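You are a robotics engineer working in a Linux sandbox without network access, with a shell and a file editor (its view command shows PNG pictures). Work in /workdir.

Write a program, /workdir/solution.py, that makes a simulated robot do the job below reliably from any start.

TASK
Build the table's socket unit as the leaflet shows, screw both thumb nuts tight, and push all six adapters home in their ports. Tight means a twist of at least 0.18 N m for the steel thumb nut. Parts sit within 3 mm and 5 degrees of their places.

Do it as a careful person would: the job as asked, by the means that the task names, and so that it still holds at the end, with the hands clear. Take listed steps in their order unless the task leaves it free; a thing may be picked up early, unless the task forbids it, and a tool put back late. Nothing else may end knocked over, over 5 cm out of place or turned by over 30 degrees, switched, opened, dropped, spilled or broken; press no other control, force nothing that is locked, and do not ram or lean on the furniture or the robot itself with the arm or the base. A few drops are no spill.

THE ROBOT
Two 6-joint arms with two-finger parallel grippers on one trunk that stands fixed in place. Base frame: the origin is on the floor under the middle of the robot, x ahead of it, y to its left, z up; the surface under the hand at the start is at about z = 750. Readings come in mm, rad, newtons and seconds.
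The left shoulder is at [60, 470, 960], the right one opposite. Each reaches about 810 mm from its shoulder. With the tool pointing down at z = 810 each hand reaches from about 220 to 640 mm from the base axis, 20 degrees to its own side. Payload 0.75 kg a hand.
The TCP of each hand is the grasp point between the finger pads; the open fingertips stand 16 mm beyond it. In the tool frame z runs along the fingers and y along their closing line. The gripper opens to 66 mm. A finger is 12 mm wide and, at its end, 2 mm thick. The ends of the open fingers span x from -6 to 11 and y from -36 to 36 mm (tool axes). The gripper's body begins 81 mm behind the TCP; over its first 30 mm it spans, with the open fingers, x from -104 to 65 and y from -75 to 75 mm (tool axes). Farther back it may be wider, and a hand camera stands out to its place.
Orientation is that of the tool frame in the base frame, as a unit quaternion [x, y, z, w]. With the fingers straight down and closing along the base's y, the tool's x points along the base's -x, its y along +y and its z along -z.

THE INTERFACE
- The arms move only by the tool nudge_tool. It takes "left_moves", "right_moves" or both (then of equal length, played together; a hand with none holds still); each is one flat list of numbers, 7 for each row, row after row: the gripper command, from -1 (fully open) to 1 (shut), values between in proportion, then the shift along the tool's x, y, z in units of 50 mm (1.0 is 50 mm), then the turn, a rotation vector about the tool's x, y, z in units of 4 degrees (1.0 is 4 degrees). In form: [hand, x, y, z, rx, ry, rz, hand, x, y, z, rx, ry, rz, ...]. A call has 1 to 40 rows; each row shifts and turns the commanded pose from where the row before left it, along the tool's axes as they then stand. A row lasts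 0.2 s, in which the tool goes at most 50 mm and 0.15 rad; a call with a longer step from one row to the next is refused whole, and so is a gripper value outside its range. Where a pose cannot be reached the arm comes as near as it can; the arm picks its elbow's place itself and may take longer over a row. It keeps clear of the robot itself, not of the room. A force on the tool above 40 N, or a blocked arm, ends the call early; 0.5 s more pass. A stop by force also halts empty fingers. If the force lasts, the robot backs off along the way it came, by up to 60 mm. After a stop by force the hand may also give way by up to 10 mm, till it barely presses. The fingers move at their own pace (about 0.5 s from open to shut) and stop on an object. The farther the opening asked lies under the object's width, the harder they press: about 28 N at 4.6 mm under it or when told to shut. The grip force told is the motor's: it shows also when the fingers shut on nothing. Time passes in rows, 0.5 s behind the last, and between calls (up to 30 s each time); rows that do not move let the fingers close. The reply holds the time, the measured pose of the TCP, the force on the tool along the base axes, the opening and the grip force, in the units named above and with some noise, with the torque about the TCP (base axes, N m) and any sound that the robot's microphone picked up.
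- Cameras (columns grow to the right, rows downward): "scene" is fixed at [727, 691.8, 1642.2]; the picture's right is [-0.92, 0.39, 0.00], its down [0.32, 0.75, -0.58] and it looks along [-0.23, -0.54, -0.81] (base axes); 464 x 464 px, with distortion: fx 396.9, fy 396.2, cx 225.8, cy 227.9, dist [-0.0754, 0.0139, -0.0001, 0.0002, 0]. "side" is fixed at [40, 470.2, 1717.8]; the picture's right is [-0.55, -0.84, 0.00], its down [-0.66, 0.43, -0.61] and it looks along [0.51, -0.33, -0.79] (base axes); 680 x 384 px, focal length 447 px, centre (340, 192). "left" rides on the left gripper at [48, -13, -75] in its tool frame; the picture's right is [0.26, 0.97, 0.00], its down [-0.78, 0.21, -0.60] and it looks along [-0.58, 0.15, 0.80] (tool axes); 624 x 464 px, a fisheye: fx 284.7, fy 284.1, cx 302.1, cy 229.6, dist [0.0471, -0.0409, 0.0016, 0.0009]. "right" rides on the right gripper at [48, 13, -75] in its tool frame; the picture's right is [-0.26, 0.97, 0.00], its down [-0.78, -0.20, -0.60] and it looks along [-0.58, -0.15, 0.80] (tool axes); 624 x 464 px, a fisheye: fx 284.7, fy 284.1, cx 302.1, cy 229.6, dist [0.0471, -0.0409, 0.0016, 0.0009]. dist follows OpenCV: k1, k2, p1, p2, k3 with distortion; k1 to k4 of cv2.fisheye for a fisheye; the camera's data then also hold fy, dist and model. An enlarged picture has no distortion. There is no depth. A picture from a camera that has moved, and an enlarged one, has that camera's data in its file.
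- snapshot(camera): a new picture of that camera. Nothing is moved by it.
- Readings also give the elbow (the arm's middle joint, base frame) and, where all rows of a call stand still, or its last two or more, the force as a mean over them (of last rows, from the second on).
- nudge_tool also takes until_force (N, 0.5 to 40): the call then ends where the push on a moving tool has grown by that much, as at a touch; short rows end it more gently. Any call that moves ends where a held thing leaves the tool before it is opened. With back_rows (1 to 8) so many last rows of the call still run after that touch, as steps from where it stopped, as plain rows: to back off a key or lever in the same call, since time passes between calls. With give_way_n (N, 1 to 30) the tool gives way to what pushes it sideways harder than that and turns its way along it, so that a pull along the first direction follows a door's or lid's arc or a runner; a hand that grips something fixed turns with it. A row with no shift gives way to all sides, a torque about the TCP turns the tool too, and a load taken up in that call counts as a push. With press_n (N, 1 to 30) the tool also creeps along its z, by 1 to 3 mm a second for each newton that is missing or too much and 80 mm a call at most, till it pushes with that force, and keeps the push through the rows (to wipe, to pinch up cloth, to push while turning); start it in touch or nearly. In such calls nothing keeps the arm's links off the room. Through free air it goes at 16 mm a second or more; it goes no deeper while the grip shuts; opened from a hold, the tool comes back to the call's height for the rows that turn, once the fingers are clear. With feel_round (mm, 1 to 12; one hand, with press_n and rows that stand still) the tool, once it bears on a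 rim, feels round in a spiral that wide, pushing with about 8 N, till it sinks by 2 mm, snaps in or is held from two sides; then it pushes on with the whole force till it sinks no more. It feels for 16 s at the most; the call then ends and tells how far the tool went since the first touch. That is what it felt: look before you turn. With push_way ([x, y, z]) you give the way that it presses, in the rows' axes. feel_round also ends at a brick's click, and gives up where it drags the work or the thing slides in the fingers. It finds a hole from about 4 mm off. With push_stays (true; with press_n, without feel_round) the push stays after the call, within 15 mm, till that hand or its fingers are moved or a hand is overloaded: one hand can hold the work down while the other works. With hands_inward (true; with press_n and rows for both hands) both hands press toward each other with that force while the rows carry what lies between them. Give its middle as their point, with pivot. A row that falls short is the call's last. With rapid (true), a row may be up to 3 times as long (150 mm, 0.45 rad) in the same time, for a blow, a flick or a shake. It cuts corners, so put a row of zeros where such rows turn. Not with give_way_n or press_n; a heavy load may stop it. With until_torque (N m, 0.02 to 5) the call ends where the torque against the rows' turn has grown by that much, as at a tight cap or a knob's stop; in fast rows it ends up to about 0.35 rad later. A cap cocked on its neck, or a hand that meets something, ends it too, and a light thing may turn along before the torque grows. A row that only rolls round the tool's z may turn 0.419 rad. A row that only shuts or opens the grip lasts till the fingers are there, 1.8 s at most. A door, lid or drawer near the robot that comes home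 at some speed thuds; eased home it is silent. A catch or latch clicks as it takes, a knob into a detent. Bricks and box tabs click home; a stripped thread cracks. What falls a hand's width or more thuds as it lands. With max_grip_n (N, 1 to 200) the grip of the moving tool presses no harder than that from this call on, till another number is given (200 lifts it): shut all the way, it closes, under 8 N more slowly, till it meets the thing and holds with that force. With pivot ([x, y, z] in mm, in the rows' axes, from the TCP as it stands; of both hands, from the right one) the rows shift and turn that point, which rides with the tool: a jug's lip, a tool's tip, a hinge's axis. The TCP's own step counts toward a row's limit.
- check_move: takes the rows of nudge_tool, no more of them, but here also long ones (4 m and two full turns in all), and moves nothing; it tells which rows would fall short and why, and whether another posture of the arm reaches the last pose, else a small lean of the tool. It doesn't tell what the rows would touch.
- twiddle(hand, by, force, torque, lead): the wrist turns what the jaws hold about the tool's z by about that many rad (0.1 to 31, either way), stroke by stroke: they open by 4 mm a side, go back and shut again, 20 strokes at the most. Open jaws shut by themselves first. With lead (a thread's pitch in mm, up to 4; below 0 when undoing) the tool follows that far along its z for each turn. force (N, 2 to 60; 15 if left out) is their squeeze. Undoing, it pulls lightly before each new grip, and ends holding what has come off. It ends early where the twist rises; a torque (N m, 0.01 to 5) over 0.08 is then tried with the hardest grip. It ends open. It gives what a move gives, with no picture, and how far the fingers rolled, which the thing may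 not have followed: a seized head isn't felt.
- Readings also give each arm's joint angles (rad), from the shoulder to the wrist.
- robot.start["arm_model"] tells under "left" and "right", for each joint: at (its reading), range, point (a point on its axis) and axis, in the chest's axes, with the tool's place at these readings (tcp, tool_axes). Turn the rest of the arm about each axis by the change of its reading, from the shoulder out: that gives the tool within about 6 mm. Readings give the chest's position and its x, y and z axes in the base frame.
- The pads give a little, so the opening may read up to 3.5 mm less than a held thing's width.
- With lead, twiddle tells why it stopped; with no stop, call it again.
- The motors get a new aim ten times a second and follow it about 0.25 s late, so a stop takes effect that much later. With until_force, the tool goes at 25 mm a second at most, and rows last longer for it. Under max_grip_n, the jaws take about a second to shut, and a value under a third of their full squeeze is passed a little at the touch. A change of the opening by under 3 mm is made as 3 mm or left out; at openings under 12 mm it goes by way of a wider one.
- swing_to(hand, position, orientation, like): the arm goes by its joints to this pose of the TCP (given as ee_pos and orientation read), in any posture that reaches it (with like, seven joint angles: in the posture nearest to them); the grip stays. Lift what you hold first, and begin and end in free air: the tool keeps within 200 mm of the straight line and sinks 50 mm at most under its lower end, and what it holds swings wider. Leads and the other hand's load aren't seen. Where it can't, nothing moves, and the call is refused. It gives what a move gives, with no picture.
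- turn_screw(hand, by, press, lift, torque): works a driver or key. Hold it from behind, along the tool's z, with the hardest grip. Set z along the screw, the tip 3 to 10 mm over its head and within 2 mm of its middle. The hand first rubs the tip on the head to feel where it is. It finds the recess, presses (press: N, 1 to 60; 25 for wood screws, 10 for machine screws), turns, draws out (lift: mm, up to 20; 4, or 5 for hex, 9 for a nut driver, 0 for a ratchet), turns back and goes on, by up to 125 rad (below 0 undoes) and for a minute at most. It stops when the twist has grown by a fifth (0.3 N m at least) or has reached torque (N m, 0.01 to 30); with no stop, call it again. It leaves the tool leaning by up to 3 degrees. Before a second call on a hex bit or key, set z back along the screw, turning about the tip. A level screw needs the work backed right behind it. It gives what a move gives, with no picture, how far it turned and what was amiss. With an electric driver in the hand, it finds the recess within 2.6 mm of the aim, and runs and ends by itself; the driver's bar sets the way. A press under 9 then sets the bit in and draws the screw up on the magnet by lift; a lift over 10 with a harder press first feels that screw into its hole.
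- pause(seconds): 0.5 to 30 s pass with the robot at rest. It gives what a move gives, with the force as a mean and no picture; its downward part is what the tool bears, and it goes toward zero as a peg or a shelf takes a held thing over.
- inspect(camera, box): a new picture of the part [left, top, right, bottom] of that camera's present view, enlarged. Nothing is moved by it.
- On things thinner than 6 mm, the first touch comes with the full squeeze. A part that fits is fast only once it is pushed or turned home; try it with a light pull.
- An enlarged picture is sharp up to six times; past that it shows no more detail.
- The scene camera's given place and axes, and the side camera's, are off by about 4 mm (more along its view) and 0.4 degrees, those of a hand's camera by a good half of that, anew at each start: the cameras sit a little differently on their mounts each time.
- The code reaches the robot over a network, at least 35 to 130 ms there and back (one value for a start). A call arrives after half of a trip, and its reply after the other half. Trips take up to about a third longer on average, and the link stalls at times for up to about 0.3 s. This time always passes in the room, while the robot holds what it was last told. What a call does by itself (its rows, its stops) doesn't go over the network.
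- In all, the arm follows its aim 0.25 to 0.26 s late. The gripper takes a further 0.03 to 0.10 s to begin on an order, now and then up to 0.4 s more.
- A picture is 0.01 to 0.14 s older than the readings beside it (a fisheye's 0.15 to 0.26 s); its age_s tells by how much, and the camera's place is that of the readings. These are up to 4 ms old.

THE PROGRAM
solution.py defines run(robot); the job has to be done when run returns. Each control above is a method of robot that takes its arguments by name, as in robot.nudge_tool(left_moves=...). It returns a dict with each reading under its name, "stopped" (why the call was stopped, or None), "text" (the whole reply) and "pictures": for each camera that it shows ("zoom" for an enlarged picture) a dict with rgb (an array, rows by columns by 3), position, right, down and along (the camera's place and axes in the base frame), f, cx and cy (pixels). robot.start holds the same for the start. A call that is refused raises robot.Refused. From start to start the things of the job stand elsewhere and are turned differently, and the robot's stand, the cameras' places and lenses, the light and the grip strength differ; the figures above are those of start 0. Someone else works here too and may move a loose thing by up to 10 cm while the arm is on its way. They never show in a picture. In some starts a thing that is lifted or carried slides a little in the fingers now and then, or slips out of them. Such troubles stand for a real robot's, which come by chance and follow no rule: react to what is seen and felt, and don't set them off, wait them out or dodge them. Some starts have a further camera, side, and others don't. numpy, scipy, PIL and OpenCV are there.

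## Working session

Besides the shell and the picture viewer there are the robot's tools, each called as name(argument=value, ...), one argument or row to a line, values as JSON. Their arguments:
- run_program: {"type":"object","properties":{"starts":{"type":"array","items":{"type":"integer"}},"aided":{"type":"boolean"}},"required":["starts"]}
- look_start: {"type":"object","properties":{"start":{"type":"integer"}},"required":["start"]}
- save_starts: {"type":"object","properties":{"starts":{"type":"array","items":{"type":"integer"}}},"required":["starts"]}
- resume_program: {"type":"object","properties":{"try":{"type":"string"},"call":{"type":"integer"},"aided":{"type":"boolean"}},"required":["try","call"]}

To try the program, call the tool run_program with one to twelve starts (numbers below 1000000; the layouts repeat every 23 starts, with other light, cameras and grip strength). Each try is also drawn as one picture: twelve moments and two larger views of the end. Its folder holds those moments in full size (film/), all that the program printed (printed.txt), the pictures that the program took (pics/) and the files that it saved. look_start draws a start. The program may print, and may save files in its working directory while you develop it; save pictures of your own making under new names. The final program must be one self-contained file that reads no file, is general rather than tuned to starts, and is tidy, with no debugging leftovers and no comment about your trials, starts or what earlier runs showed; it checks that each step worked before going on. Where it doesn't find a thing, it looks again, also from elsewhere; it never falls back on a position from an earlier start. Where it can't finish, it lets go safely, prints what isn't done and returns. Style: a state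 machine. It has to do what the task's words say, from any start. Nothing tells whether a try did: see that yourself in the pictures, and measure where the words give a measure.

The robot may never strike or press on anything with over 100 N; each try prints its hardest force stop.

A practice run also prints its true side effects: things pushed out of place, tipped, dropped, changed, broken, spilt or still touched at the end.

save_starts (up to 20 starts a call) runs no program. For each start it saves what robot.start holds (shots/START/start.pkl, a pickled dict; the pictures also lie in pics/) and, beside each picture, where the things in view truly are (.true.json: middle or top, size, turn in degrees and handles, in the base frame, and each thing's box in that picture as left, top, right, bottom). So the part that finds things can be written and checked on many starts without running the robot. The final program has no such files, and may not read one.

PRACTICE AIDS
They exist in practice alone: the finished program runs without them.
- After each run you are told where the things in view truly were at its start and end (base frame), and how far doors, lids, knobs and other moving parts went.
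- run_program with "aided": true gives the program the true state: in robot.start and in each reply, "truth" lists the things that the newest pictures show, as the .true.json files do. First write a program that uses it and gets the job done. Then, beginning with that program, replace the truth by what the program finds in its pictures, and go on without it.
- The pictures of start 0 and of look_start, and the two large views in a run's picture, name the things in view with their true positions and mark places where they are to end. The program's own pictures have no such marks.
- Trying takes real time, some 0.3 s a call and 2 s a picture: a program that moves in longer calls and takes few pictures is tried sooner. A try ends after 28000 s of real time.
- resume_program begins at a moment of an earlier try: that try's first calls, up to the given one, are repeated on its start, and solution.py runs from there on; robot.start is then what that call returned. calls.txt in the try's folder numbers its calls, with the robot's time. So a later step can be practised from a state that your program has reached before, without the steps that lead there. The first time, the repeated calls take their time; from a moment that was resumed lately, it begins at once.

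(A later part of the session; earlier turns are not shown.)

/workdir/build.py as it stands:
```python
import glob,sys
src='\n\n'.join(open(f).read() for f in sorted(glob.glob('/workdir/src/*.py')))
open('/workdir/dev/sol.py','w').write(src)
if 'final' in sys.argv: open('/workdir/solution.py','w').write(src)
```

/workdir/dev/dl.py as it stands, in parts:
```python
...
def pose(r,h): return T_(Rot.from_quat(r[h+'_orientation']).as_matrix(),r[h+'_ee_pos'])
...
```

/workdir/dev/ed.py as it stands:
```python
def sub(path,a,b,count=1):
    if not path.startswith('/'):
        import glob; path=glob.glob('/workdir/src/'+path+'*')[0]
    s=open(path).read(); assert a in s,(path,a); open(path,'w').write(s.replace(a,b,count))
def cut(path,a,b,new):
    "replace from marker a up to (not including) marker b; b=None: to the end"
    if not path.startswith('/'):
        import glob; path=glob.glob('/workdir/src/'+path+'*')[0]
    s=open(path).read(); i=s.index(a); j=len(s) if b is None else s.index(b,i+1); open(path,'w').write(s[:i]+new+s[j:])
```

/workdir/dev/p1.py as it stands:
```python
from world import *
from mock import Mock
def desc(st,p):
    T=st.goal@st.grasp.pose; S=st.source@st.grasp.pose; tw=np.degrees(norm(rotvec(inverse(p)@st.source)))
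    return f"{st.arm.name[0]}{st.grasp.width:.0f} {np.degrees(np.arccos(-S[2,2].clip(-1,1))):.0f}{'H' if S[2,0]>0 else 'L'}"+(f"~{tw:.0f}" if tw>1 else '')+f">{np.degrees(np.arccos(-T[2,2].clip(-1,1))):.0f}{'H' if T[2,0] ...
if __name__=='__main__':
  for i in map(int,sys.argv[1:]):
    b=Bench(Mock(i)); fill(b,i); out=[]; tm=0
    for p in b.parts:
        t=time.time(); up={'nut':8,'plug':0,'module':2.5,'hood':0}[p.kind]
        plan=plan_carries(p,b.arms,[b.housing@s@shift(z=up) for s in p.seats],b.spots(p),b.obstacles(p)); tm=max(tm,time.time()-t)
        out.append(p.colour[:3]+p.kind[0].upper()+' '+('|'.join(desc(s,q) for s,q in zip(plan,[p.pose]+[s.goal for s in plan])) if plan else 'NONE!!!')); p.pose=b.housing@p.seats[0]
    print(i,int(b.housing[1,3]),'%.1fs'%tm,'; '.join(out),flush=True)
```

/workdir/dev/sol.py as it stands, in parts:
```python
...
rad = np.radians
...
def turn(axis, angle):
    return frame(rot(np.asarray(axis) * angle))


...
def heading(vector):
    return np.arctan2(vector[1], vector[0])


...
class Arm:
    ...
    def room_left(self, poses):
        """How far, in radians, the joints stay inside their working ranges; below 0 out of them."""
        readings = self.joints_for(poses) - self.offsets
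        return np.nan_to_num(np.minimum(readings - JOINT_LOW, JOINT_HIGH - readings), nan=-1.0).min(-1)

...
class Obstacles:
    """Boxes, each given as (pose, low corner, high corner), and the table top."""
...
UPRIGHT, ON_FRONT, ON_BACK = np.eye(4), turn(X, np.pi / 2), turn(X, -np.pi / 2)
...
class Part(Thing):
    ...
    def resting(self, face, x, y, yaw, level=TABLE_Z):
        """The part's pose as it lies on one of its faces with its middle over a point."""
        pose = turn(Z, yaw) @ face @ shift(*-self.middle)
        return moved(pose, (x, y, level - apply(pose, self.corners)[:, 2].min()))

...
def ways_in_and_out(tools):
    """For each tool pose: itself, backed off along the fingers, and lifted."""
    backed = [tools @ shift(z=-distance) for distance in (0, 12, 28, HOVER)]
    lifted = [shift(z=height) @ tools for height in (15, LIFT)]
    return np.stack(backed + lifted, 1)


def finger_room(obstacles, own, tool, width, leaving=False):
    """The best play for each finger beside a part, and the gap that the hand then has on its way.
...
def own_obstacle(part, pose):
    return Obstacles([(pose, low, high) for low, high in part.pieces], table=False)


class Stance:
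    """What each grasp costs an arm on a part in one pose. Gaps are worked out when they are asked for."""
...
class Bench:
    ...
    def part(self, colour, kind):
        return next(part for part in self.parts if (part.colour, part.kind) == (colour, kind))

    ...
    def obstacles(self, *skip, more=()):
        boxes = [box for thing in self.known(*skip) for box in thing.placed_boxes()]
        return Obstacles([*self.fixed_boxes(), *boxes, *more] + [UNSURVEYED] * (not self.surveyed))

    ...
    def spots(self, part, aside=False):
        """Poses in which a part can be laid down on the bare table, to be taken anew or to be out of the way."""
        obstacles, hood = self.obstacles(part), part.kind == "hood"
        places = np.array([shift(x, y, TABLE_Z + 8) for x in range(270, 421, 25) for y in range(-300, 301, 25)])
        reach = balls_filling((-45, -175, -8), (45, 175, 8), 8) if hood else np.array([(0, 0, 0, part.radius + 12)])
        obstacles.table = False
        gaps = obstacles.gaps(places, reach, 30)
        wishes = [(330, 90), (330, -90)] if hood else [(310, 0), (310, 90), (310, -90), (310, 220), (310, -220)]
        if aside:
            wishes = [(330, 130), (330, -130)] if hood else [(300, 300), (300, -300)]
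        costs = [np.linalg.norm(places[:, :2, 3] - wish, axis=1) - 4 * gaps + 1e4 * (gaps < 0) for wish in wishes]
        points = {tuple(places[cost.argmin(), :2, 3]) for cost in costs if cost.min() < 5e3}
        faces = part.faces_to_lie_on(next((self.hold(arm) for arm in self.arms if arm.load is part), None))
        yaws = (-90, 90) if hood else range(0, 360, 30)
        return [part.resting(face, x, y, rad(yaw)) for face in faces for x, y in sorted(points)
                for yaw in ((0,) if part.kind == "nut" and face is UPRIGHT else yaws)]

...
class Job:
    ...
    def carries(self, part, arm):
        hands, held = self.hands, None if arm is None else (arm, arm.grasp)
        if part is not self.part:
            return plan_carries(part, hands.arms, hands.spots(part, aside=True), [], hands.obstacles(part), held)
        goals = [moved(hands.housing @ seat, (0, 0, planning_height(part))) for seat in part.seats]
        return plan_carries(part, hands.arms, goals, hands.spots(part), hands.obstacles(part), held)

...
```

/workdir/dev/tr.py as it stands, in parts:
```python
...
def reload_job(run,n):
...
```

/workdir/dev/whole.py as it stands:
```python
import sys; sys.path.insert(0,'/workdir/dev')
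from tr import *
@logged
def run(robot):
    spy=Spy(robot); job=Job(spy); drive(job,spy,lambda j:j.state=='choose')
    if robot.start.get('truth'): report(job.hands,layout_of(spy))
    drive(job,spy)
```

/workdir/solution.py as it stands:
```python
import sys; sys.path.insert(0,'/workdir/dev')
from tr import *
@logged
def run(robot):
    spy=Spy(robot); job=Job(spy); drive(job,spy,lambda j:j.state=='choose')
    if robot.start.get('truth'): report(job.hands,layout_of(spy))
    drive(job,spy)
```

View /workdir/runs/042_start153/film.png

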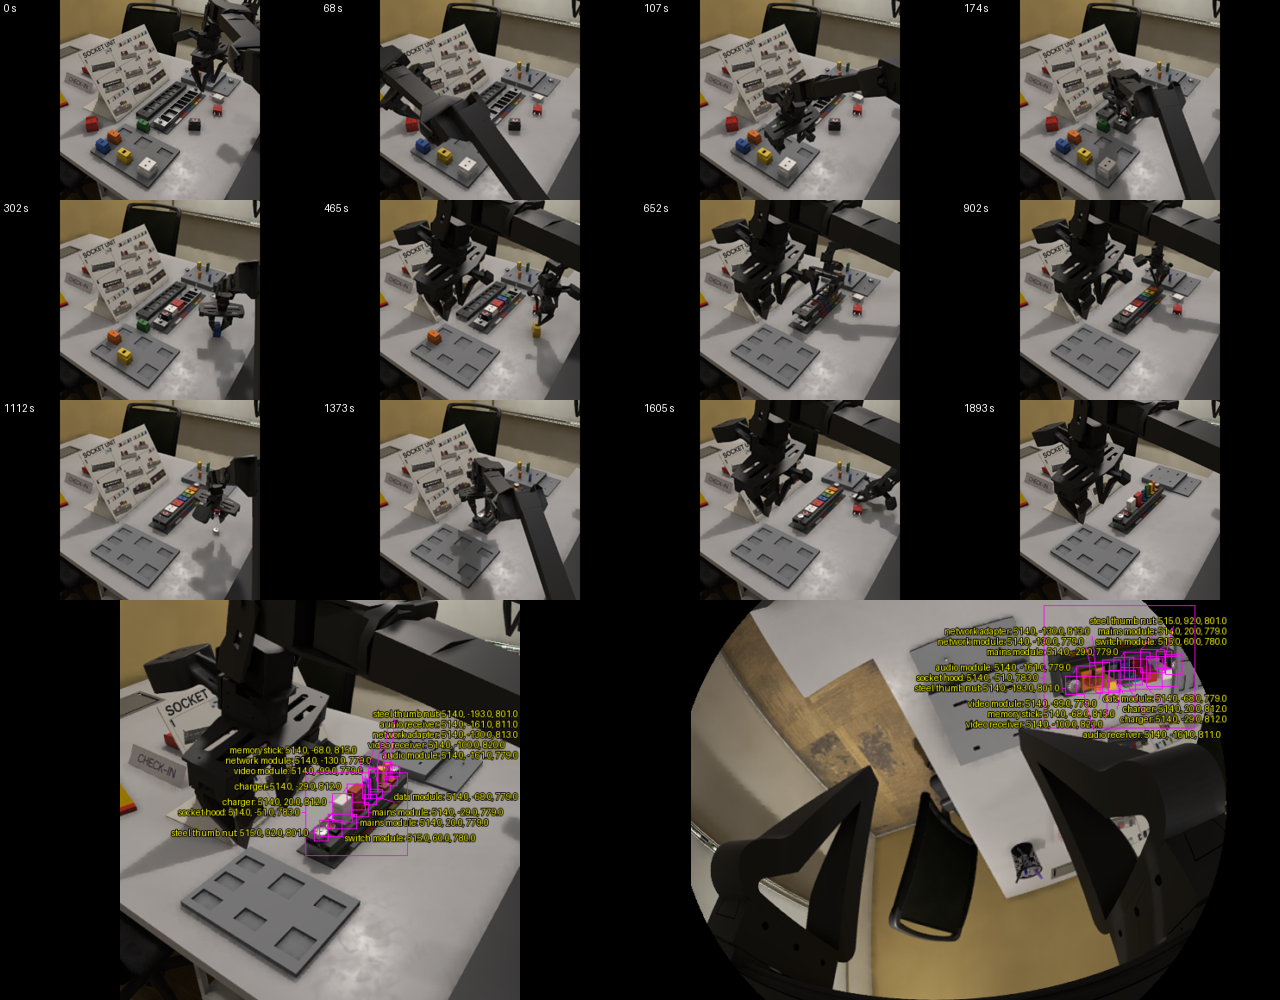

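```bash
cd /workdir/dev && python3 lg.py 042_start145 930 1010 | cut -c1-170 | head -50; ls ../runs/042_start145/ck | sed -n 18,40p | tr '\n' ' '; grep -h "identify steel" ../runs/042_start145/log.txt
```

```text
== 042_start145
931 stroke 1 err [-0.9 0.1 -2.1] lag 2.1 tw 37 w 24.3 F [-3 -2 6]
931 PULL 26 friction 6
935.9 [577] CHECK right nut
935.9 #170 housing [-0.2 -0.1 1.4] r[-0.0 0.1 0.0]
935.9 #171 height -0.9
935.9 TROUBLE no way was found to handle the left nut
935.9 [579] RECOVER left nut
935.9 [579] FIND left nut
943.1 #173 left nut sup 0.80 n 83 moved [-2.3 -2.3 2.3] [0.3 0.2 0.6]
943.1 #173 left nut sup 0.66 n 71 moved [-1.6 -1.6 4.8] [-0.3 0.3 1.4]
943.1 #173 left nut sup 0.64 n 74 moved [-11.8 -5.3 16.9] [71.2 75.6 69.4]
943.1 identify steel [735.6 -270.4] -> ['left nut' array([730. -275. 760]) 0 '']
943.1 view right [572 -361 1080] missing []
947.5 near left nut
947.5 #174 left nut sup 0.81 n 84 moved [-1.3 1.7 0.9] [0.2 0.3 -0.6]
947.5 #174 left nut sup 0.57 n 73 moved [1 1.6 1.8] [0.4 0.1 1.3]
947.5 #174 askew sup 0.70 n 75 at [728 -273 767] tilt 174
947.5 #174 left nut sup 0.62 n 85 moved [14.4 -2.7 -0.2] [23.1 -26.4 -93.9]
947.5 identify steel [735.2 -275.4] -> ['left nut' array([730. -273. 759]) 0 '']
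947.5 [584] TAKE left nut right w26 30L>30L to [320 0]
959.1 #175 left nut sup 0.84 n 98 moved [0.3 -0.1 -1.5] [-0.4 0.3 -8.7]
963.2 crept [-0.3 0.4 1.2] [0 0.1 0.1]
964.2 shut 24.3 33.1
967.3 #176 load sup 0.92 n 95 change [-0.5 -0.2 1.4] r[-0.1 0.4 -0.0] w 24.3
967.3 [593] LAY_DOWN left nut right w26 31L>31L to [320 0]
975.1 #177 load sup 0.92 n 91 change [1.1 0 1.7] r[0.0 -0.0 0.1] w 24.3
978.9 press 4 at [321 2 751] F [-5 -9 15]
984.1 [601] TAKE left nut left w26 0L>0L to [522 140]
994.8 #178 left nut sup 0.90 n 97 moved [1.2 2.7 -0.2] [-0.2 0.8 13.4]
998.6 crept [1.4 -1.1 1.1] [-0.1 -0.2 -0.1]
1000.3 shut 24.9 32.9
1003.1 #179 load sup 0.70 n 97 change [-0.5 0 0.1] r[-0.0 -0.4 0.1] w 24.9
1003.1 [611] INSERT left nut left w26 1L>1L to [522 140]
1007 #180 load sup 0.90 n 97 change [0 0 0] r[-0.0 0.2 -0.0] w 24.9
1009.6 crept [-0.4 0.2 -0.9] [0 0 0] at [521 140 822]
1009.6 #181 load sup 0.90 n 98 change [0 0 -0.1] r[-0.0 -0.0 -0.0] w 24.9
1009.6 #182 housing [-0.1 0 -0.2] r[0 0 -0.0]
1009.6 seat rel [-0.5 0.2 29.4] r[0.0 -0.0 0.2]
0380.pkl 0398.pkl 0407.pkl 0431.pkl 0440.pkl 0461.pkl 0579.pkl 0584.pkl 0601.pkl 0611.pkl 0634.pkl 0744.pkl 0762.pkl 0772.pkl 0796.pkl 0814.pkl 0824.pkl 0847.pkl 0857.pkl 0881.pkl 0890.pkl 0926.pkl 0935.pkl   70.1   identify steel [ 578.64 -188.42] -> []
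  70.1   identify steel [ 608.02 -136.37] -> []
  83.9   identify steel [ 421.73 -345.36] -> ['right nut', array([ 424., -341.,  763.]), 0, '']
  83.9   identify steel [ 736.34 -274.26] -> ['left nut', array([ 729., -273.,  759.]), 0, '']
 148.3   identify steel [ 733.41 -270.28] -> ['left nut', array([ 730., -274.,  758.]), 1, '']
 150.9   identify steel [ 419.64 -336.97] -> ['right nut', array([ 424., -341.,  766.]), 0, '']
 943.1   identify steel [ 735.63 -270.41] -> ['left nut', array([ 730., -275.,  760.]), 0, '']
 947.5   identify steel [ 735.26 -275.48] -> ['left nut', array([ 730., -273.,  759.]), 0, '']
```

```bash
cd /workdir/dev && cat > p6.py <<'E'
from tr import *
from p1 import desc
for ck in (579,584):
    job=reload_job('042_start145',ck); b=job.hands; p=b.parts[9]; print(p.name,None if p.pose is None else fp(p.pose))
job=reload_job('042_start145',461); b=job.hands; p=b.parts[9]; print(fp(p.pose), fp(b.fixtures[1][0]))
P0=p.pose.copy(); job.part=p
for yaw in range(0,30,3):
    p.pose=P0@turn(Z,rad(yaw)); plan=job.carries(p,None); print(yaw,'|'.join(desc(s,q) for s,q in zip(plan,[p.pose]+[s.goal for s in plan])) if plan else 'NONE')
p.pose=P0; arm=b.arms[1] if b.arms[1].name=='right' else b.arms[0]
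for ob,name in ((b.obstacles(p),'all'),):
    S=Stance(arm,p.grasps,p.pose,ob,own_obstacle(p,p.pose))
    for i in np.nonzero(np.isfinite(S.costs))[0]:
        T=S.tools[i]; print(i,'%.0f'%np.degrees(np.arccos(-T[2,2])),'H' if T[2,0]>0 else 'L','yaw %.0f'%np.degrees(heading(T[:3,2])),'room %.3f'%arm.room_left(ways_in_and_out(T[None])).min(),finger_room(ob,S.own,T,26),finger_room(Obstacles(b.fixtures),S.own,T,26))
E
python3 p6.py
```

```text
left nut None
left nut [ 729.9 -273.1  750.9] r[ 0.21  0.32 -0.62]
[ 730.2 -274.2  750.5] r[-0.48  0.38 -1.26] [520.3  -0.8 750. ] r[ -0.01  -0.   -90.16]
0 NONE
3 r26 39L>40L|l26 0L>0L
6 NONE
9 NONE
12 NONE
15 NONE
18 NONE
21 NONE
24 NONE
27 NONE
6 40 L yaw -2 room 0.095 (4.0, np.float64(2.689186414360279)) (4.0, np.float64(2.689186414360279))
8 48 L yaw -2 room 0.138 (11.0, np.float64(-7.649468475243566)) (4.0, np.float64(2.630615206076186))
10 55 L yaw -2 room 0.147 (11.0, np.float64(-20.249075288229278)) (4.0, np.float64(2.6962465386951635))
25 40 L yaw 13 room 0.132 (4.0, np.float64(2.727531244448528)) (4.0, np.float64(2.727531244448528))
44 39 L yaw 28 room 0.115 (11.0, np.float64(-2.7990436833537196)) (4.0, np.float64(2.7735040954602255))
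46 47 L yaw 29 room 0.105 (11.0, np.float64(-13.036493209936907)) (4.0, np.float64(2.711512767041313))
48 54 L yaw 29 room 0.071 (11.0, np.float64(-18.97496708097441)) (4.0, np.float64(2.7741566547247203))
63 39 L yaw 44 room 0.039 (11.0, np.float64(0.570474457143618)) (4.0, np.float64(2.823971993572968))
65 47 L yaw 44 room 0.087 (11.0, np.float64(-9.067951058497442)) (4.0, np.float64(2.7612557528747175))
67 54 L yaw 44 room 0.096 (11.0, np.float64(-19.081401033923314)) (4.0, np.float64(2.8232664360411945))
216 48 H yaw -17 room 0.042 (11.0, np.float64(-22.489869366950757)) (11.0, np.float64(-10.540283661598664))
218 55 H yaw -17 room 0.053 (11.0, np.float64(-28.440099681973493)) (11.0, np.float64(-28.440099681973493))
233 40 H yaw -2 room 0.095 (11.0, np.float64(-15.541842675798875)) (4.0, np.float64(3.3037231205927355))
235 48 H yaw -2 room 0.138 (11.0, np.float64(-22.795530229888186)) (11.0, np.float64(-10.152760218209892))
237 55 H yaw -2 room 0.147 (11.0, np.float64(-28.05829467901242)) (11.0, np.float64(-28.05829467901242))
271 39 H yaw 28 room 0.115 (11.0, np.float64(-19.206675018193437)) (4.0, np.float64(3.3855652114016266))
273 47 H yaw 29 room 0.105 (11.0, np.float64(-23.165106507681116)) (11.0, np.float64(-9.559442022945404))
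275 54 H yaw 29 room 0.071 (11.0, np.float64(-27.472919904613377)) (11.0, np.float64(-27.472919904613377))
290 39 H yaw 44 room 0.039 (11.0, np.float64(-14.883602204032172)) (4.0, np.float64(3.435508395255738))
292 47 H yaw 44 room 0.087 (11.0, np.float64(-23.163579849660096)) (11.0, np.float64(-9.394080925572212))
294 54 H yaw 44 room 0.096 (11.0, np.float64(-27.30924245667302)) (11.0, np.float64(-27.30924245667302))
445 48 L yaw -17 room 0.042 (11.0, np.float64(-7.926584694043413)) (11.0, np.float64(-7.461840626601827))
447 55 L yaw -17 room 0.053 (11.0, np.float64(-20.22587307051242)) (11.0, np.float64(-0.6986843512991641))
```

```bash
cd /workdir/dev && python3 - <<'E'
from ed import *
sub('70','''        return [part.resting(face, x, y, rad(yaw)) for face in faces for x, y in sorted(points)
                for yaw in ((0,) if part.kind == "nut" and face is UPRIGHT else yaws)]''','''        return [part.resting(face, x, y, rad(yaw)) for face in faces for x, y in sorted(points) for yaw in yaws]''')
E
cd .. && python3 build.py && cd dev && sed -i 's/^p.pose=P0; arm.*/sys.exit()/' p6.py && time python3 p6.py; cat cov.py; time python3 cov.py 30 1 nut:UPRIGHT
```

```text
left nut None
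left nut [ 729.9 -273.1  750.9] r[ 0.21  0.32 -0.62]
[ 730.2 -274.2  750.5] r[-0.48  0.38 -1.26] [520.3  -0.8 750. ] r[ -0.01  -0.   -90.16]
0 r26 40L>40L|l26 0L>0H
3 r26 40L~10>40L|l26 0L>0H
6 r26 40L~10>40L|l26 0L>0H
9 r26 40L~5>40L|l26 0L>0H
12 r26 40L~5>40L|l26 0L>0H
15 r26 40L>40L|l26 0L>0H
18 r26 40L~10>40L|l26 0L>0H
21 r26 40L~10>40L|l26 0L>0H
24 r26 40L~5>40L|l26 0L>0H
27 r26 40L~5>40L|l26 0L>0H
"planner coverage for fallen parts: cov.py N seed kind:face ..."
from tr import *
from mock import Mock
from p1 import desc
FACES=dict(up=UPRIGHT,front=ON_FRONT,left=ON_LEFT,down=UPSIDE_DOWN)
def scene(rng,kind,face):
    i=int(rng.integers(23)); job=Job(Mock(i)); b=job.hands; fill(b,i)
    names={'narrow':['black','blue','green','yellow','orange'],'wide':['white','red'],'charger':['white','red'],'small':['blue','green','yellow','orange'],'nut':['left','right']}[kind]
    p=b.part(rng.choice(names),{'narrow':'module','wide':'module','charger':'plug','small':'plug','nut':'nut'}[kind]); src=p.centre
    for q in b.parts[:b.parts.index(p)]: q.in_housing=q.seats[0]; q.pose=b.housing@q.in_housing; q.done=True
    seat=(b.housing@p.seats[0])[:3,3]; job.part=p
    while True:
        via=[src,seat] if rng.random()<.6 else [src,np.array([330,0,750.])] if rng.random()<.5 else [np.array([330,0,750.]),seat]
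        x,y=(via[0]+(via[1]-via[0])*rng.random())[:2]+rng.normal(0,45,2); yaw=rng.uniform(0,2*np.pi)
        for level in (0,5,8,10,24.5):
            p.pose=p.resting(FACES[face],x,y,yaw,TABLE_Z+level); ob=b.obstacles(p); ob.table=False
            g=ob.gaps(moved(p.pose,.6*Z),p.balls)[0]
            if g>0:
                if level==0 or ob.gaps(shift(x,y,TABLE_Z+level-1),np.array([[0,0,0,.1]]))[0]<0: return i,job,p
                break
if __name__=='__main__':
  N=int(sys.argv[1])
  for spec in sys.argv[3:]:
    rng=np.random.default_rng(int(sys.argv[2])); ok=0; bad=[]; t=time.time(); cnt=[]; tm=0
    for k in range(N):
        i,job,p=scene(rng,*spec.split(':')); b=job.hands; t1=time.time(); st=job.carries(p,None); tm=max(tm,time.time()-t1)
        if st: ok+=1; cnt.append(len(st)); continue
        ob=b.obstacles(p); own=own_obstacle(p,p.pose); n=c=0
        for pose,_ in twisted_poses(p):
            for a in b.arms:
                s=Stance(a,p.grasps,pose,ob,own); idx=np.nonzero(np.isfinite(s.costs))[0]; n+=len(idx); c+=sum(finger_room(ob,own,s.tools[j],p.grasps[j].width)[1]>.6 for j in idx[::3])
        near=len(b.neighbours(p,p.pose,40))
        bad.append(f"{k}:{p.colour[:3]}({p.centre[0]:.0f},{p.centre[1]:.0f},{p.centre[2]:.0f})"+('R' if n==0 else 'C' if c==0 else 'P')+'n'*(near>0))
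    print(spec,f'{ok}/{N}','steps',np.bincount(cnt)[1:],'max %.1fs'%tm,*bad,flush=True)
real	0m58.943s
user	0m59.023s
sys	0m0.088s
Traceback (most recent call last):
  File "/workdir/dev/cov.py", line 26, in <module>
    i,job,p=scene(rng,*spec.split(':')); b=job.hands; t1=time.time(); st=job.carries(p,None); tm=max(tm,time.time()-t1)
            ~~~~~^^^^^^^^^^^^^^^^^^^^^^
  File "/workdir/dev/cov.py", line 16, in scene
    p.pose=p.resting(FACES[face],x,y,yaw,TABLE_Z+level); ob=b.obstacles(p); ob.table=False
                     ~~~~~^^^^^^
KeyError: 'UPRIGHT'

real	0m1.341s
user	0m1.447s
sys	0m0.061s
```

```bash
cd /workdir && cmp dev/whole.py solution.py && df -h /workdir | tail -1 && du -sh runs
```

```text
/dev/vda        252G   65G   17G  80% /
63G	runs
```

run_program(
  starts=[142,143,144,146,147,148,149,150,151,152,154,163],
)

```text
start 142: the program ran to its end; ended at 1769 s after 1127 calls; force stops 0; side effects: none; picture: runs/043_start142/film.png
truly, at the start (base frame, mm): switch module middle [472.0, 45.0, 772.0], turned -88.0 degrees; mains module middle [470.0, 245.0, 776.0], turned -90.0 degrees; mains module middle [593.0, 317.0, 771.0], turned 93.0 degrees; data module middle [650.0, 260.0, 776.0], turned -90.0 degrees; video module middle [470.0, 150.0, 776.0], turned -90.0 degrees; network module middle [493.0, 318.0, 771.0], turned -14.0 degrees; audio module middle [650.0, 205.0, 776.0], turned -90.0 degrees; socket hood middle [669.0, -75.0, 760.0], turned -89.0 degrees; charger middle [435.0, -506.0, 761.0], turned 12.0 degrees; charger middle [423.0, -313.0, 766.0], turned -2.0 degrees; memory stick middle [550.0, -355.0, 790.0], turned -90.0 degrees; video receiver middle [605.0, -445.0, 795.0], turned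 -90.0 degrees; network adapter middle [655.0, -445.0, 788.0], turned -90.0 degrees; audio receiver middle [605.0, -355.0, 786.0], turned -90.0 degrees; steel thumb nut middle [428.0, -245.0, 758.0], turned 147.0 degrees; steel thumb nut middle [470.0, -440.0, 766.0], turned -90.0 degrees
truly, at the end (base frame, mm): switch module middle [565.0, 9.0, 780.0], turned -91.0 degrees; mains module middle [565.0, -31.0, 779.0], turned -91.0 degrees; mains module middle [564.0, -80.0, 779.0], turned 90.0 degrees; data module middle [563.0, -120.0, 779.0], turned -91.0 degrees; video module middle [563.0, -150.0, 779.0], turned -91.0 degrees; network module middle [563.0, -181.0, 779.0], turned -91.0 degrees; audio module middle [563.0, -212.0, 779.0], turned -91.0 degrees; socket hood middle [563.0, -102.0, 783.0], turned -91.0 degrees; charger middle [565.0, -30.0, 812.0], turned 89.0 degrees; charger middle [564.0, -80.0, 812.0], turned 90.0 degrees; memory stick middle [563.0, -120.0, 815.0], turned -91.0 degrees; video receiver middle [563.0, -150.0, 820.0], turned -90.0 degrees; network adapter middle [563.0, -181.0, 813.0], turned -90.0 degrees; audio receiver middle [563.0, -212.0, 811.0], turned -91.0 degrees; steel thumb nut middle [562.0, -243.0, 801.0], turned 176.0 degrees; steel thumb nut middle [565.0, 41.0, 801.0], turned -143.0 degrees

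start 143: the program ran to its end; ended at 1750 s after 1047 calls; force stops 0; side effects: none; picture: runs/043_start143/film.png
truly, at the start (base frame, mm): switch module middle [388.0, 52.0, 772.0], turned 61.0 degrees; mains module middle [420.0, 345.0, 776.0], turned -90.0 degrees; mains module middle [510.0, 255.0, 776.0], turned -90.0 degrees; data module middle [600.0, 360.0, 776.0], turned -90.0 degrees; video module middle [404.0, -40.0, 771.0], turned -166.0 degrees; network module middle [724.0, 264.0, 771.0], turned -38.0 degrees; audio module middle [600.0, 305.0, 776.0], turned -90.0 degrees; socket hood middle [618.0, 1.0, 760.0], turned -89.0 degrees; charger middle [562.0, -176.0, 771.0], turned -179.0 degrees; charger middle [401.0, -145.0, 761.0], turned -161.0 degrees; memory stick middle [505.0, -262.0, 790.0], turned -95.0 degrees; video receiver middle [552.0, -356.0, 795.0], turned -95.0 degrees; network adapter middle [602.0, -360.0, 788.0], turned -95.0 degrees; audio receiver middle [560.0, -266.0, 786.0], turned -95.0 degrees; steel thumb nut middle [392.0, -253.0, 766.0], turned -109.0 degrees; steel thumb nut middle [418.0, -340.0, 766.0], turned -95.0 degrees
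truly, at the end (base frame, mm): switch module middle [514.0, 109.0, 780.0], turned 90.0 degrees; mains module middle [514.0, 69.0, 779.0], turned 90.0 degrees; mains module middle [513.0, 20.0, 779.0], turned -90.0 degrees; data module middle [514.0, -19.0, 779.0], turned -90.0 degrees; video module middle [514.0, -50.0, 779.0], turned -90.0 degrees; network module middle [513.0, -82.0, 779.0], turned -90.0 degrees; audio module middle [513.0, -112.0, 779.0], turned -90.0 degrees; socket hood middle [513.0, -2.0, 783.0], turned -90.0 degrees; charger middle [514.0, 69.0, 812.0], turned 90.0 degrees; charger middle [513.0, 20.0, 812.0], turned 90.0 degrees; memory stick middle [514.0, -19.0, 815.0], turned -91.0 degrees; video receiver middle [514.0, -50.0, 820.0], turned -90.0 degrees; network adapter middle [513.0, -82.0, 814.0], turned -90.0 degrees; audio receiver middle [513.0, -112.0, 811.0], turned -90.0 degrees; steel thumb nut middle [513.0, -144.0, 801.0], turned -56.0 degrees; steel thumb nut middle [514.0, 141.0, 801.0], turned 131.0 degrees

start 144: the program ran to its end; ended at 1637 s after 966 calls; force stops 1, the hardest at 40 N; side effects: none; picture: runs/043_start144/film.png
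truly, at the start (base frame, mm): switch module middle [755.0, 321.0, 772.0], turned 166.0 degrees; mains module middle [420.0, 345.0, 776.0], turned -90.0 degrees; mains module middle [510.0, 255.0, 776.0], turned -90.0 degrees; data module middle [600.0, 360.0, 776.0], turned -90.0 degrees; video module middle [373.0, 48.0, 771.0], turned -65.0 degrees; network module middle [771.0, 384.0, 771.0], turned -100.0 degrees; audio module middle [600.0, 305.0, 776.0], turned -90.0 degrees; socket hood middle [615.0, 0.0, 760.0], turned -90.0 degrees; charger middle [431.0, -60.0, 761.0], turned 76.0 degrees; charger middle [424.0, -166.0, 761.0], turned 158.0 degrees; memory stick middle [501.0, -269.0, 790.0], turned -86.0 degrees; video receiver middle [562.0, -355.0, 795.0], turned -86.0 degrees; network adapter middle [612.0, -352.0, 788.0], turned -86.0 degrees; audio receiver middle [556.0, -265.0, 786.0], turned -86.0 degrees; steel thumb nut middle [682.0, -321.0, 758.0], turned 105.0 degrees; steel thumb nut middle [427.0, -360.0, 766.0], turned -86.0 degrees
truly, at the end (base frame, mm): switch module middle [515.0, 111.0, 780.0], turned 90.0 degrees; mains module middle [515.0, 71.0, 779.0], turned 90.0 degrees; mains module middle [515.0, 22.0, 779.0], turned -90.0 degrees; data module middle [515.0, -17.0, 779.0], turned -90.0 degrees; video module middle [515.0, -48.0, 779.0], turned -90.0 degrees; network module middle [515.0, -79.0, 779.0], turned -90.0 degrees; audio module middle [515.0, -110.0, 779.0], turned -90.0 degrees; socket hood middle [514.0, 1.0, 783.0], turned -90.0 degrees; charger middle [515.0, 72.0, 812.0], turned 90.0 degrees; charger middle [515.0, 22.0, 812.0], turned 90.0 degrees; memory stick middle [515.0, -18.0, 816.0], turned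 -90.0 degrees; video receiver middle [515.0, -48.0, 821.0], turned -90.0 degrees; network adapter middle [515.0, -79.0, 814.0], turned -90.0 degrees; audio receiver middle [515.0, -110.0, 811.0], turned -90.0 degrees; steel thumb nut middle [515.0, -142.0, 801.0], turned 145.0 degrees; steel thumb nut middle [516.0, 143.0, 801.0], turned -23.0 degrees

start 146: the program ran to its end; ended at 1670 s after 1026 calls; force stops 0; side effects: none; picture: runs/043_start146/film.png
truly, at the start (base frame, mm): switch module middle [721.0, 353.0, 772.0], turned -127.0 degrees; mains module middle [420.0, 345.0, 776.0], turned -90.0 degrees; mains module middle [401.0, 161.0, 771.0], turned -161.0 degrees; data module middle [600.0, 360.0, 776.0], turned -90.0 degrees; video module middle [385.0, 424.0, 771.0], turned -101.0 degrees; network module middle [388.0, 25.0, 771.0], turned 135.0 degrees; audio module middle [600.0, 305.0, 776.0], turned -90.0 degrees; socket hood middle [616.0, 11.0, 760.0], turned -88.0 degrees; charger middle [686.0, -272.0, 761.0], turned 128.0 degrees; charger middle [440.0, -411.0, 764.0], turned -120.0 degrees; memory stick middle [476.0, -245.0, 790.0], turned -86.0 degrees; video receiver middle [538.0, -331.0, 795.0], turned -86.0 degrees; network adapter middle [588.0, -328.0, 788.0], turned -86.0 degrees; audio receiver middle [531.0, -241.0, 786.0], turned -86.0 degrees; steel thumb nut middle [384.0, -33.0, 758.0], turned 2.0 degrees; steel thumb nut middle [403.0, -336.0, 766.0], turned -86.0 degrees
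truly, at the end (base frame, mm): switch module middle [517.0, 111.0, 780.0], turned -90.0 degrees; mains module middle [517.0, 72.0, 779.0], turned 90.0 degrees; mains module middle [516.0, 22.0, 779.0], turned 90.0 degrees; data module middle [516.0, -17.0, 779.0], turned -90.0 degrees; video module middle [516.0, -48.0, 779.0], turned -90.0 degrees; network module middle [516.0, -79.0, 779.0], turned 90.0 degrees; audio module middle [516.0, -109.0, 779.0], turned -90.0 degrees; socket hood middle [515.0, 1.0, 783.0], turned -90.0 degrees; charger middle [517.0, 72.0, 812.0], turned 90.0 degrees; charger middle [516.0, 22.0, 812.0], turned 90.0 degrees; memory stick middle [516.0, -17.0, 815.0], turned -90.0 degrees; video receiver middle [516.0, -48.0, 821.0], turned -90.0 degrees; network adapter middle [516.0, -79.0, 814.0], turned -90.0 degrees; audio receiver middle [516.0, -110.0, 811.0], turned -90.0 degrees; steel thumb nut middle [515.0, -142.0, 801.0], turned 7.0 degrees; steel thumb nut middle [517.0, 143.0, 801.0], turned -23.0 degrees

start 147: the program ran to its end; ended at 1914 s after 1139 calls; force stops 0; side effects: none; picture: runs/043_start147/film.png
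truly, at the start (base frame, mm): switch module middle [419.0, -31.0, 772.0], turned 102.0 degrees; mains module middle [420.0, 245.0, 776.0], turned -90.0 degrees; mains module middle [510.0, 155.0, 776.0], turned -90.0 degrees; data module middle [600.0, 260.0, 776.0], turned -90.0 degrees; video module middle [420.0, 150.0, 776.0], turned -90.0 degrees; network module middle [587.0, 315.0, 771.0], turned -108.0 degrees; audio module middle [600.0, 205.0, 776.0], turned -90.0 degrees; socket hood middle [615.0, -100.0, 760.0], turned -90.0 degrees; charger middle [381.0, -322.0, 770.0], turned -103.0 degrees; charger middle [377.0, -211.0, 761.0], turned -131.0 degrees; memory stick middle [495.0, -364.0, 790.0], turned -90.0 degrees; video receiver middle [550.0, -454.0, 795.0], turned -90.0 degrees; network adapter middle [600.0, -454.0, 788.0], turned -90.0 degrees; audio receiver middle [550.0, -364.0, 786.0], turned -90.0 degrees; steel thumb nut middle [518.0, -301.0, 758.0], turned 5.0 degrees; steel thumb nut middle [415.0, -449.0, 766.0], turned -90.0 degrees
truly, at the end (base frame, mm): switch module middle [512.0, 8.0, 780.0], turned 89.0 degrees; mains module middle [511.0, -32.0, 779.0], turned -91.0 degrees; mains module middle [510.0, -81.0, 779.0], turned -91.0 degrees; data module middle [509.0, -120.0, 779.0], turned -91.0 degrees; video module middle [508.0, -151.0, 779.0], turned 89.0 degrees; network module middle [508.0, -182.0, 779.0], turned -91.0 degrees; audio module middle [507.0, -213.0, 779.0], turned -91.0 degrees; socket hood middle [509.0, -103.0, 783.0], turned -91.0 degrees; charger middle [512.0, -31.0, 812.0], turned 89.0 degrees; charger middle [510.0, -81.0, 812.0], turned 89.0 degrees; memory stick middle [509.0, -121.0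, 815.0], turned -91.0 degrees; video receiver middle [508.0, -152.0, 820.0], turned -91.0 degrees; network adapter middle [508.0, -182.0, 814.0], turned -92.0 degrees; audio receiver middle [507.0, -213.0, 811.0], turned -92.0 degrees; steel thumb nut middle [513.0, 40.0, 801.0], turned -58.0 degrees; steel thumb nut middle [507.0, -245.0, 801.0], turned 0.0 degrees

start 148: the program ran to its end; ended at 1557 s after 920 calls; force stops 0; side effects: none; picture: runs/043_start148/film.png
truly, at the start (base frame, mm): switch module middle [406.0, 38.0, 772.0], turned -167.0 degrees; mains module middle [430.0, 356.0, 776.0], turned -99.0 degrees; mains module middle [505.0, 254.0, 776.0], turned -99.0 degrees; data module middle [610.0, 344.0, 776.0], turned -99.0 degrees; video module middle [659.0, 403.0, 771.0], turned -154.0 degrees; network module middle [772.0, 282.0, 771.0], turned 85.0 degrees; audio module middle [602.0, 290.0, 776.0], turned -99.0 degrees; socket hood middle [623.0, 10.0, 760.0], turned -90.0 degrees; charger middle [450.0, -417.0, 764.0], turned -151.0 degrees; charger middle [378.0, -259.0, 768.0], turned -100.0 degrees; memory stick middle [497.0, -259.0, 790.0], turned -92.0 degrees; video receiver middle [549.0, -350.0, 795.0], turned -92.0 degrees; network adapter middle [599.0, -352.0, 788.0], turned -92.0 degrees; audio receiver middle [552.0, -260.0, 786.0], turned -92.0 degrees; steel thumb nut middle [431.0, -30.0, 758.0], turned 115.0 degrees; steel thumb nut middle [415.0, -342.0, 766.0], turned -92.0 degrees
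truly, at the end (base frame, mm): switch module middle [514.0, 108.0, 780.0], turned 90.0 degrees; mains module middle [514.0, 68.0, 779.0], turned 90.0 degrees; mains module middle [513.0, 19.0, 779.0], turned -90.0 degrees; data module middle [514.0, -21.0, 779.0], turned -90.0 degrees; video module middle [513.0, -52.0, 779.0], turned 90.0 degrees; network module middle [513.0, -82.0, 779.0], turned -90.0 degrees; audio module middle [513.0, -113.0, 779.0], turned -90.0 degrees; socket hood middle [513.0, -3.0, 783.0], turned -90.0 degrees; charger middle [514.0, 69.0, 812.0], turned 90.0 degrees; charger middle [513.0, 19.0, 812.0], turned 90.0 degrees; memory stick middle [514.0, -20.0, 815.0], turned -90.0 degrees; video receiver middle [513.0, -51.0, 820.0], turned -90.0 degrees; network adapter middle [513.0, -82.0, 814.0], turned -90.0 degrees; audio receiver middle [513.0, -113.0, 811.0], turned -90.0 degrees; steel thumb nut middle [514.0, 140.0, 801.0], turned 95.0 degrees; steel thumb nut middle [513.0, -145.0, 801.0], turned 98.0 degrees

start 149: the program ran to its end; ended at 1627 s after 974 calls; force stops 0; side effects: none; picture: runs/043_start149/film.png
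truly, at the start (base frame, mm): switch module middle [405.0, 35.0, 772.0], turned 176.0 degrees; mains module middle [414.0, 358.0, 776.0], turned -93.0 degrees; mains module middle [748.0, 271.0, 771.0], turned 89.0 degrees; data module middle [594.0, 363.0, 776.0], turned -93.0 degrees; video module middle [409.0, 263.0, 776.0], turned -93.0 degrees; network module middle [575.0, 434.0, 771.0], turned -19.0 degrees; audio module middle [591.0, 308.0, 776.0], turned -93.0 degrees; socket hood middle [623.0, 5.0, 760.0], turned -90.0 degrees; charger middle [708.0, -303.0, 761.0], turned -3.0 degrees; charger middle [376.0, -201.0, 768.0], turned 167.0 degrees; memory stick middle [481.0, -244.0, 790.0], turned -84.0 degrees; video receiver middle [544.0, -328.0, 795.0], turned -84.0 degrees; network adapter middle [594.0, -322.0, 788.0], turned -84.0 degrees; audio receiver middle [535.0, -238.0, 786.0], turned -84.0 degrees; steel thumb nut middle [501.0, -413.0, 758.0], turned 166.0 degrees; steel thumb nut middle [410.0, -336.0, 766.0], turned -84.0 degrees
truly, at the end (base frame, mm): switch module middle [516.0, 110.0, 780.0], turned 90.0 degrees; mains module middle [516.0, 70.0, 779.0], turned 90.0 degrees; mains module middle [515.0, 21.0, 779.0], turned 90.0 degrees; data module middle [515.0, -19.0, 779.0], turned -90.0 degrees; video module middle [515.0, -49.0, 779.0], turned -90.0 degrees; network module middle [515.0, -80.0, 779.0], turned -90.0 degrees; audio module middle [515.0, -111.0, 779.0], turned -90.0 degrees; socket hood middle [515.0, 0.0, 783.0], turned -90.0 degrees; charger middle [516.0, 71.0, 812.0], turned 90.0 degrees; charger middle [515.0, 21.0, 812.0], turned 90.0 degrees; memory stick middle [515.0, -19.0, 816.0], turned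 -90.0 degrees; video receiver middle [515.0, -49.0, 821.0], turned -90.0 degrees; network adapter middle [515.0, -80.0, 814.0], turned -90.0 degrees; audio receiver middle [515.0, -111.0, 811.0], turned -90.0 degrees; steel thumb nut middle [515.0, -143.0, 801.0], turned 10.0 degrees; steel thumb nut middle [516.0, 142.0, 801.0], turned 138.0 degrees

start 150: the program ran to its end; ended at 1707 s after 1048 calls; force stops 0; side effects: none; picture: runs/043_start150/film.png
truly, at the start (base frame, mm): switch module middle [682.0, 429.0, 772.0], turned -165.0 degrees; mains module middle [420.0, 445.0, 776.0], turned -90.0 degrees; mains module middle [418.0, 238.0, 771.0], turned -108.0 degrees; data module middle [600.0, 460.0, 776.0], turned -90.0 degrees; video module middle [392.0, 73.0, 771.0], turned 38.0 degrees; network module middle [370.0, 160.0, 771.0], turned 133.0 degrees; audio module middle [600.0, 405.0, 776.0], turned -90.0 degrees; socket hood middle [617.0, 101.0, 760.0], turned -86.0 degrees; charger middle [493.0, -321.0, 761.0], turned 113.0 degrees; charger middle [395.0, -79.0, 763.0], turned 24.0 degrees; memory stick middle [500.0, -155.0, 790.0], turned -90.0 degrees; video receiver middle [555.0, -245.0, 795.0], turned -90.0 degrees; network adapter middle [605.0, -245.0, 788.0], turned -90.0 degrees; audio receiver middle [555.0, -155.0, 786.0], turned -90.0 degrees; steel thumb nut middle [391.0, 17.0, 758.0], turned -83.0 degrees; steel thumb nut middle [420.0, -240.0, 766.0], turned -90.0 degrees
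truly, at the end (base frame, mm): switch module middle [517.0, 210.0, 780.0], turned 90.0 degrees; mains module middle [517.0, 171.0, 779.0], turned 90.0 degrees; mains module middle [517.0, 121.0, 779.0], turned 90.0 degrees; data module middle [517.0, 82.0, 779.0], turned -90.0 degrees; video module middle [516.0, 51.0, 779.0], turned 90.0 degrees; network module middle [517.0, 20.0, 779.0], turned -90.0 degrees; audio module middle [516.0, -11.0, 779.0], turned -90.0 degrees; socket hood middle [516.0, 100.0, 783.0], turned -90.0 degrees; charger middle [517.0, 171.0, 811.0], turned 90.0 degrees; charger middle [517.0, 122.0, 812.0], turned 90.0 degrees; memory stick middle [517.0, 82.0, 816.0], turned -90.0 degrees; video receiver middle [516.0, 51.0, 821.0], turned -90.0 degrees; network adapter middle [517.0, 20.0, 813.0], turned -90.0 degrees; audio receiver middle [517.0, -11.0, 811.0], turned -91.0 degrees; steel thumb nut middle [517.0, 242.0, 801.0], turned 166.0 degrees; steel thumb nut middle [517.0, -43.0, 801.0], turned -110.0 degrees

start 151: the program ran to its end; ended at 1724 s after 1024 calls; force stops 0; side effects: none; picture: runs/043_start151/film.png
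truly, at the start (base frame, mm): switch module middle [603.0, 430.0, 772.0], turned -97.0 degrees; mains module middle [420.0, 345.0, 776.0], turned -90.0 degrees; mains module middle [510.0, 255.0, 776.0], turned -90.0 degrees; data module middle [600.0, 360.0, 776.0], turned -90.0 degrees; video module middle [474.0, 421.0, 771.0], turned -149.0 degrees; network module middle [773.0, 333.0, 771.0], turned -48.0 degrees; audio module middle [600.0, 305.0, 776.0], turned -90.0 degrees; socket hood middle [608.0, 5.0, 760.0], turned -89.0 degrees; charger middle [721.0, -308.0, 761.0], turned -77.0 degrees; charger middle [391.0, -385.0, 769.0], turned 59.0 degrees; memory stick middle [500.0, -255.0, 790.0], turned -90.0 degrees; video receiver middle [555.0, -345.0, 795.0], turned -90.0 degrees; network adapter middle [605.0, -345.0, 788.0], turned -90.0 degrees; audio receiver middle [555.0, -255.0, 786.0], turned -90.0 degrees; steel thumb nut middle [448.0, -289.0, 766.0], turned -124.0 degrees; steel thumb nut middle [420.0, -340.0, 766.0], turned -90.0 degrees
truly, at the end (base frame, mm): switch module middle [513.0, 111.0, 780.0], turned 90.0 degrees; mains module middle [514.0, 72.0, 779.0], turned 90.0 degrees; mains module middle [514.0, 23.0, 779.0], turned -89.0 degrees; data module middle [514.0, -16.0, 779.0], turned -90.0 degrees; video module middle [515.0, -47.0, 779.0], turned 90.0 degrees; network module middle [515.0, -78.0, 779.0], turned -89.0 degrees; audio module middle [515.0, -109.0, 779.0], turned -90.0 degrees; socket hood middle [514.0, 2.0, 783.0], turned -90.0 degrees; charger middle [514.0, 72.0, 812.0], turned 90.0 degrees; charger middle [514.0, 23.0, 812.0], turned 91.0 degrees; memory stick middle [515.0, -17.0, 816.0], turned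 -90.0 degrees; video receiver middle [515.0, -47.0, 821.0], turned -90.0 degrees; network adapter middle [515.0, -79.0, 814.0], turned -89.0 degrees; audio receiver middle [515.0, -109.0, 811.0], turned -89.0 degrees; steel thumb nut middle [515.0, -141.0, 801.0], turned 135.0 degrees; steel thumb nut middle [513.0, 143.0, 801.0], turned 148.0 degrees

start 152: the program ran to its end; ended at 1995 s after 1270 calls; force stops 0; side effects: none; picture: runs/043_start152/film.png
truly, at the start (base frame, mm): switch module middle [650.0, 350.0, 777.0], turned -90.0 degrees; mains module middle [470.0, 445.0, 776.0], turned -90.0 degrees; mains module middle [458.0, 159.0, 771.0], turned -30.0 degrees; data module middle [650.0, 460.0, 776.0], turned -90.0 degrees; video module middle [736.0, 393.0, 771.0], turned 36.0 degrees; network module middle [623.0, 524.0, 771.0], turned 95.0 degrees; audio module middle [650.0, 405.0, 776.0], turned -90.0 degrees; socket hood middle [665.0, 100.0, 760.0], turned -90.0 degrees; charger middle [455.0, 53.0, 761.0], turned 128.0 degrees; charger middle [538.0, -324.0, 761.0], turned 96.0 degrees; memory stick middle [550.0, -155.0, 790.0], turned -90.0 degrees; video receiver middle [605.0, -245.0, 795.0], turned -90.0 degrees; network adapter middle [655.0, -245.0, 788.0], turned -90.0 degrees; audio receiver middle [605.0, -155.0, 786.0], turned -90.0 degrees; steel thumb nut middle [436.0, -52.0, 758.0], turned 179.0 degrees; steel thumb nut middle [470.0, -240.0, 766.0], turned -90.0 degrees
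truly, at the end (base frame, mm): switch module middle [564.0, 211.0, 780.0], turned -90.0 degrees; mains module middle [564.0, 172.0, 779.0], turned -90.0 degrees; mains module middle [564.0, 123.0, 779.0], turned -90.0 degrees; data module middle [564.0, 82.0, 779.0], turned -90.0 degrees; video module middle [564.0, 52.0, 779.0], turned -90.0 degrees; network module middle [564.0, 21.0, 779.0], turned 89.0 degrees; audio module middle [564.0, -10.0, 779.0], turned 90.0 degrees; socket hood middle [564.0, 101.0, 783.0], turned -90.0 degrees; charger middle [564.0, 172.0, 812.0], turned 90.0 degrees; charger middle [564.0, 123.0, 812.0], turned 90.0 degrees; memory stick middle [564.0, 83.0, 815.0], turned -90.0 degrees; video receiver middle [564.0, 52.0, 821.0], turned -91.0 degrees; network adapter middle [564.0, 21.0, 814.0], turned -92.0 degrees; audio receiver middle [564.0, -10.0, 811.0], turned -89.0 degrees; steel thumb nut middle [564.0, 243.0, 801.0], turned -114.0 degrees; steel thumb nut middle [564.0, -42.0, 801.0], turned -152.0 degrees

start 154: the program ran to its end; ended at 1671 s after 961 calls; force stops 0; side effects: none; picture: runs/043_start154/film.png
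truly, at the start (base frame, mm): switch module middle [400.0, 418.0, 772.0], turned 44.0 degrees; mains module middle [420.0, 345.0, 776.0], turned -90.0 degrees; mains module middle [736.0, 297.0, 771.0], turned -150.0 degrees; data module middle [600.0, 360.0, 776.0], turned -90.0 degrees; video module middle [383.0, 180.0, 771.0], turned 77.0 degrees; network module middle [394.0, 107.0, 771.0], turned 25.0 degrees; audio module middle [600.0, 305.0, 776.0], turned -90.0 degrees; socket hood middle [615.0, 0.0, 760.0], turned -90.0 degrees; charger middle [486.0, -411.0, 761.0], turned -94.0 degrees; charger middle [738.0, -294.0, 761.0], turned -146.0 degrees; memory stick middle [500.0, -255.0, 790.0], turned -90.0 degrees; video receiver middle [555.0, -345.0, 795.0], turned -90.0 degrees; network adapter middle [605.0, -345.0, 788.0], turned -90.0 degrees; audio receiver middle [555.0, -255.0, 786.0], turned -90.0 degrees; steel thumb nut middle [416.0, -129.0, 758.0], turned -146.0 degrees; steel thumb nut middle [420.0, -340.0, 766.0], turned -90.0 degrees
truly, at the end (base frame, mm): switch module middle [512.0, 108.0, 780.0], turned 90.0 degrees; mains module middle [513.0, 68.0, 779.0], turned 91.0 degrees; mains module middle [513.0, 20.0, 779.0], turned 91.0 degrees; data module middle [513.0, -20.0, 779.0], turned -89.0 degrees; video module middle [513.0, -51.0, 779.0], turned 91.0 degrees; network module middle [514.0, -82.0, 779.0], turned 91.0 degrees; audio module middle [514.0, -113.0, 779.0], turned -89.0 degrees; socket hood middle [513.0, -2.0, 783.0], turned -89.0 degrees; charger middle [513.0, 69.0, 812.0], turned 91.0 degrees; charger middle [513.0, 19.0, 812.0], turned 91.0 degrees; memory stick middle [513.0, -21.0, 816.0], turned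 -89.0 degrees; video receiver middle [513.0, -51.0, 820.0], turned -90.0 degrees; network adapter middle [513.0, -82.0, 814.0], turned -90.0 degrees; audio receiver middle [514.0, -113.0, 811.0], turned -89.0 degrees; steel thumb nut middle [514.0, -145.0, 801.0], turned -160.0 degrees; steel thumb nut middle [512.0, 140.0, 801.0], turned 158.0 degrees

start 163: the program ran to its end; ended at 1627 s after 996 calls; force stops 0; side effects: none; picture: runs/043_start163/film.png
truly, at the start (base frame, mm): switch module middle [751.0, 376.0, 772.0], turned -169.0 degrees; mains module middle [420.0, 445.0, 776.0], turned -90.0 degrees; mains module middle [510.0, 355.0, 776.0], turned -90.0 degrees; data module middle [600.0, 460.0, 776.0], turned -90.0 degrees; video module middle [383.0, 206.0, 771.0], turned -134.0 degrees; network module middle [722.0, 457.0, 771.0], turned -62.0 degrees; audio module middle [600.0, 405.0, 776.0], turned -90.0 degrees; socket hood middle [613.0, 101.0, 760.0], turned -88.0 degrees; charger middle [411.0, -196.0, 769.0], turned 119.0 degrees; charger middle [378.0, 33.0, 761.0], turned 60.0 degrees; memory stick middle [483.0, -167.0, 790.0], turned -88.0 degrees; video receiver middle [542.0, -254.0, 795.0], turned -88.0 degrees; network adapter middle [592.0, -252.0, 788.0], turned -88.0 degrees; audio receiver middle [538.0, -164.0, 786.0], turned -88.0 degrees; steel thumb nut middle [454.0, -317.0, 763.0], turned 6.0 degrees; steel thumb nut middle [407.0, -255.0, 766.0], turned -88.0 degrees
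truly, at the end (base frame, mm): switch module middle [515.0, 210.0, 780.0], turned 90.0 degrees; mains module middle [515.0, 170.0, 779.0], turned 89.0 degrees; mains module middle [514.0, 121.0, 779.0], turned -90.0 degrees; data module middle [514.0, 82.0, 779.0], turned 89.0 degrees; video module middle [513.0, 50.0, 779.0], turned -91.0 degrees; network module middle [513.0, 20.0, 779.0], turned -91.0 degrees; audio module middle [513.0, -11.0, 779.0], turned -91.0 degrees; socket hood middle [513.0, 99.0, 783.0], turned -90.0 degrees; charger middle [515.0, 170.0, 812.0], turned 89.0 degrees; charger middle [514.0, 121.0, 812.0], turned 90.0 degrees; memory stick middle [514.0, 81.0, 816.0], turned -91.0 degrees; video receiver middle [514.0, 51.0, 821.0], turned -91.0 degrees; network adapter middle [513.0, 20.0, 814.0], turned -91.0 degrees; audio receiver middle [513.0, -11.0, 811.0], turned -90.0 degrees; steel thumb nut middle [513.0, -43.0, 801.0], turned 29.0 degrees; steel thumb nut middle [515.0, 241.0, 801.0], turned 162.0 degrees
```

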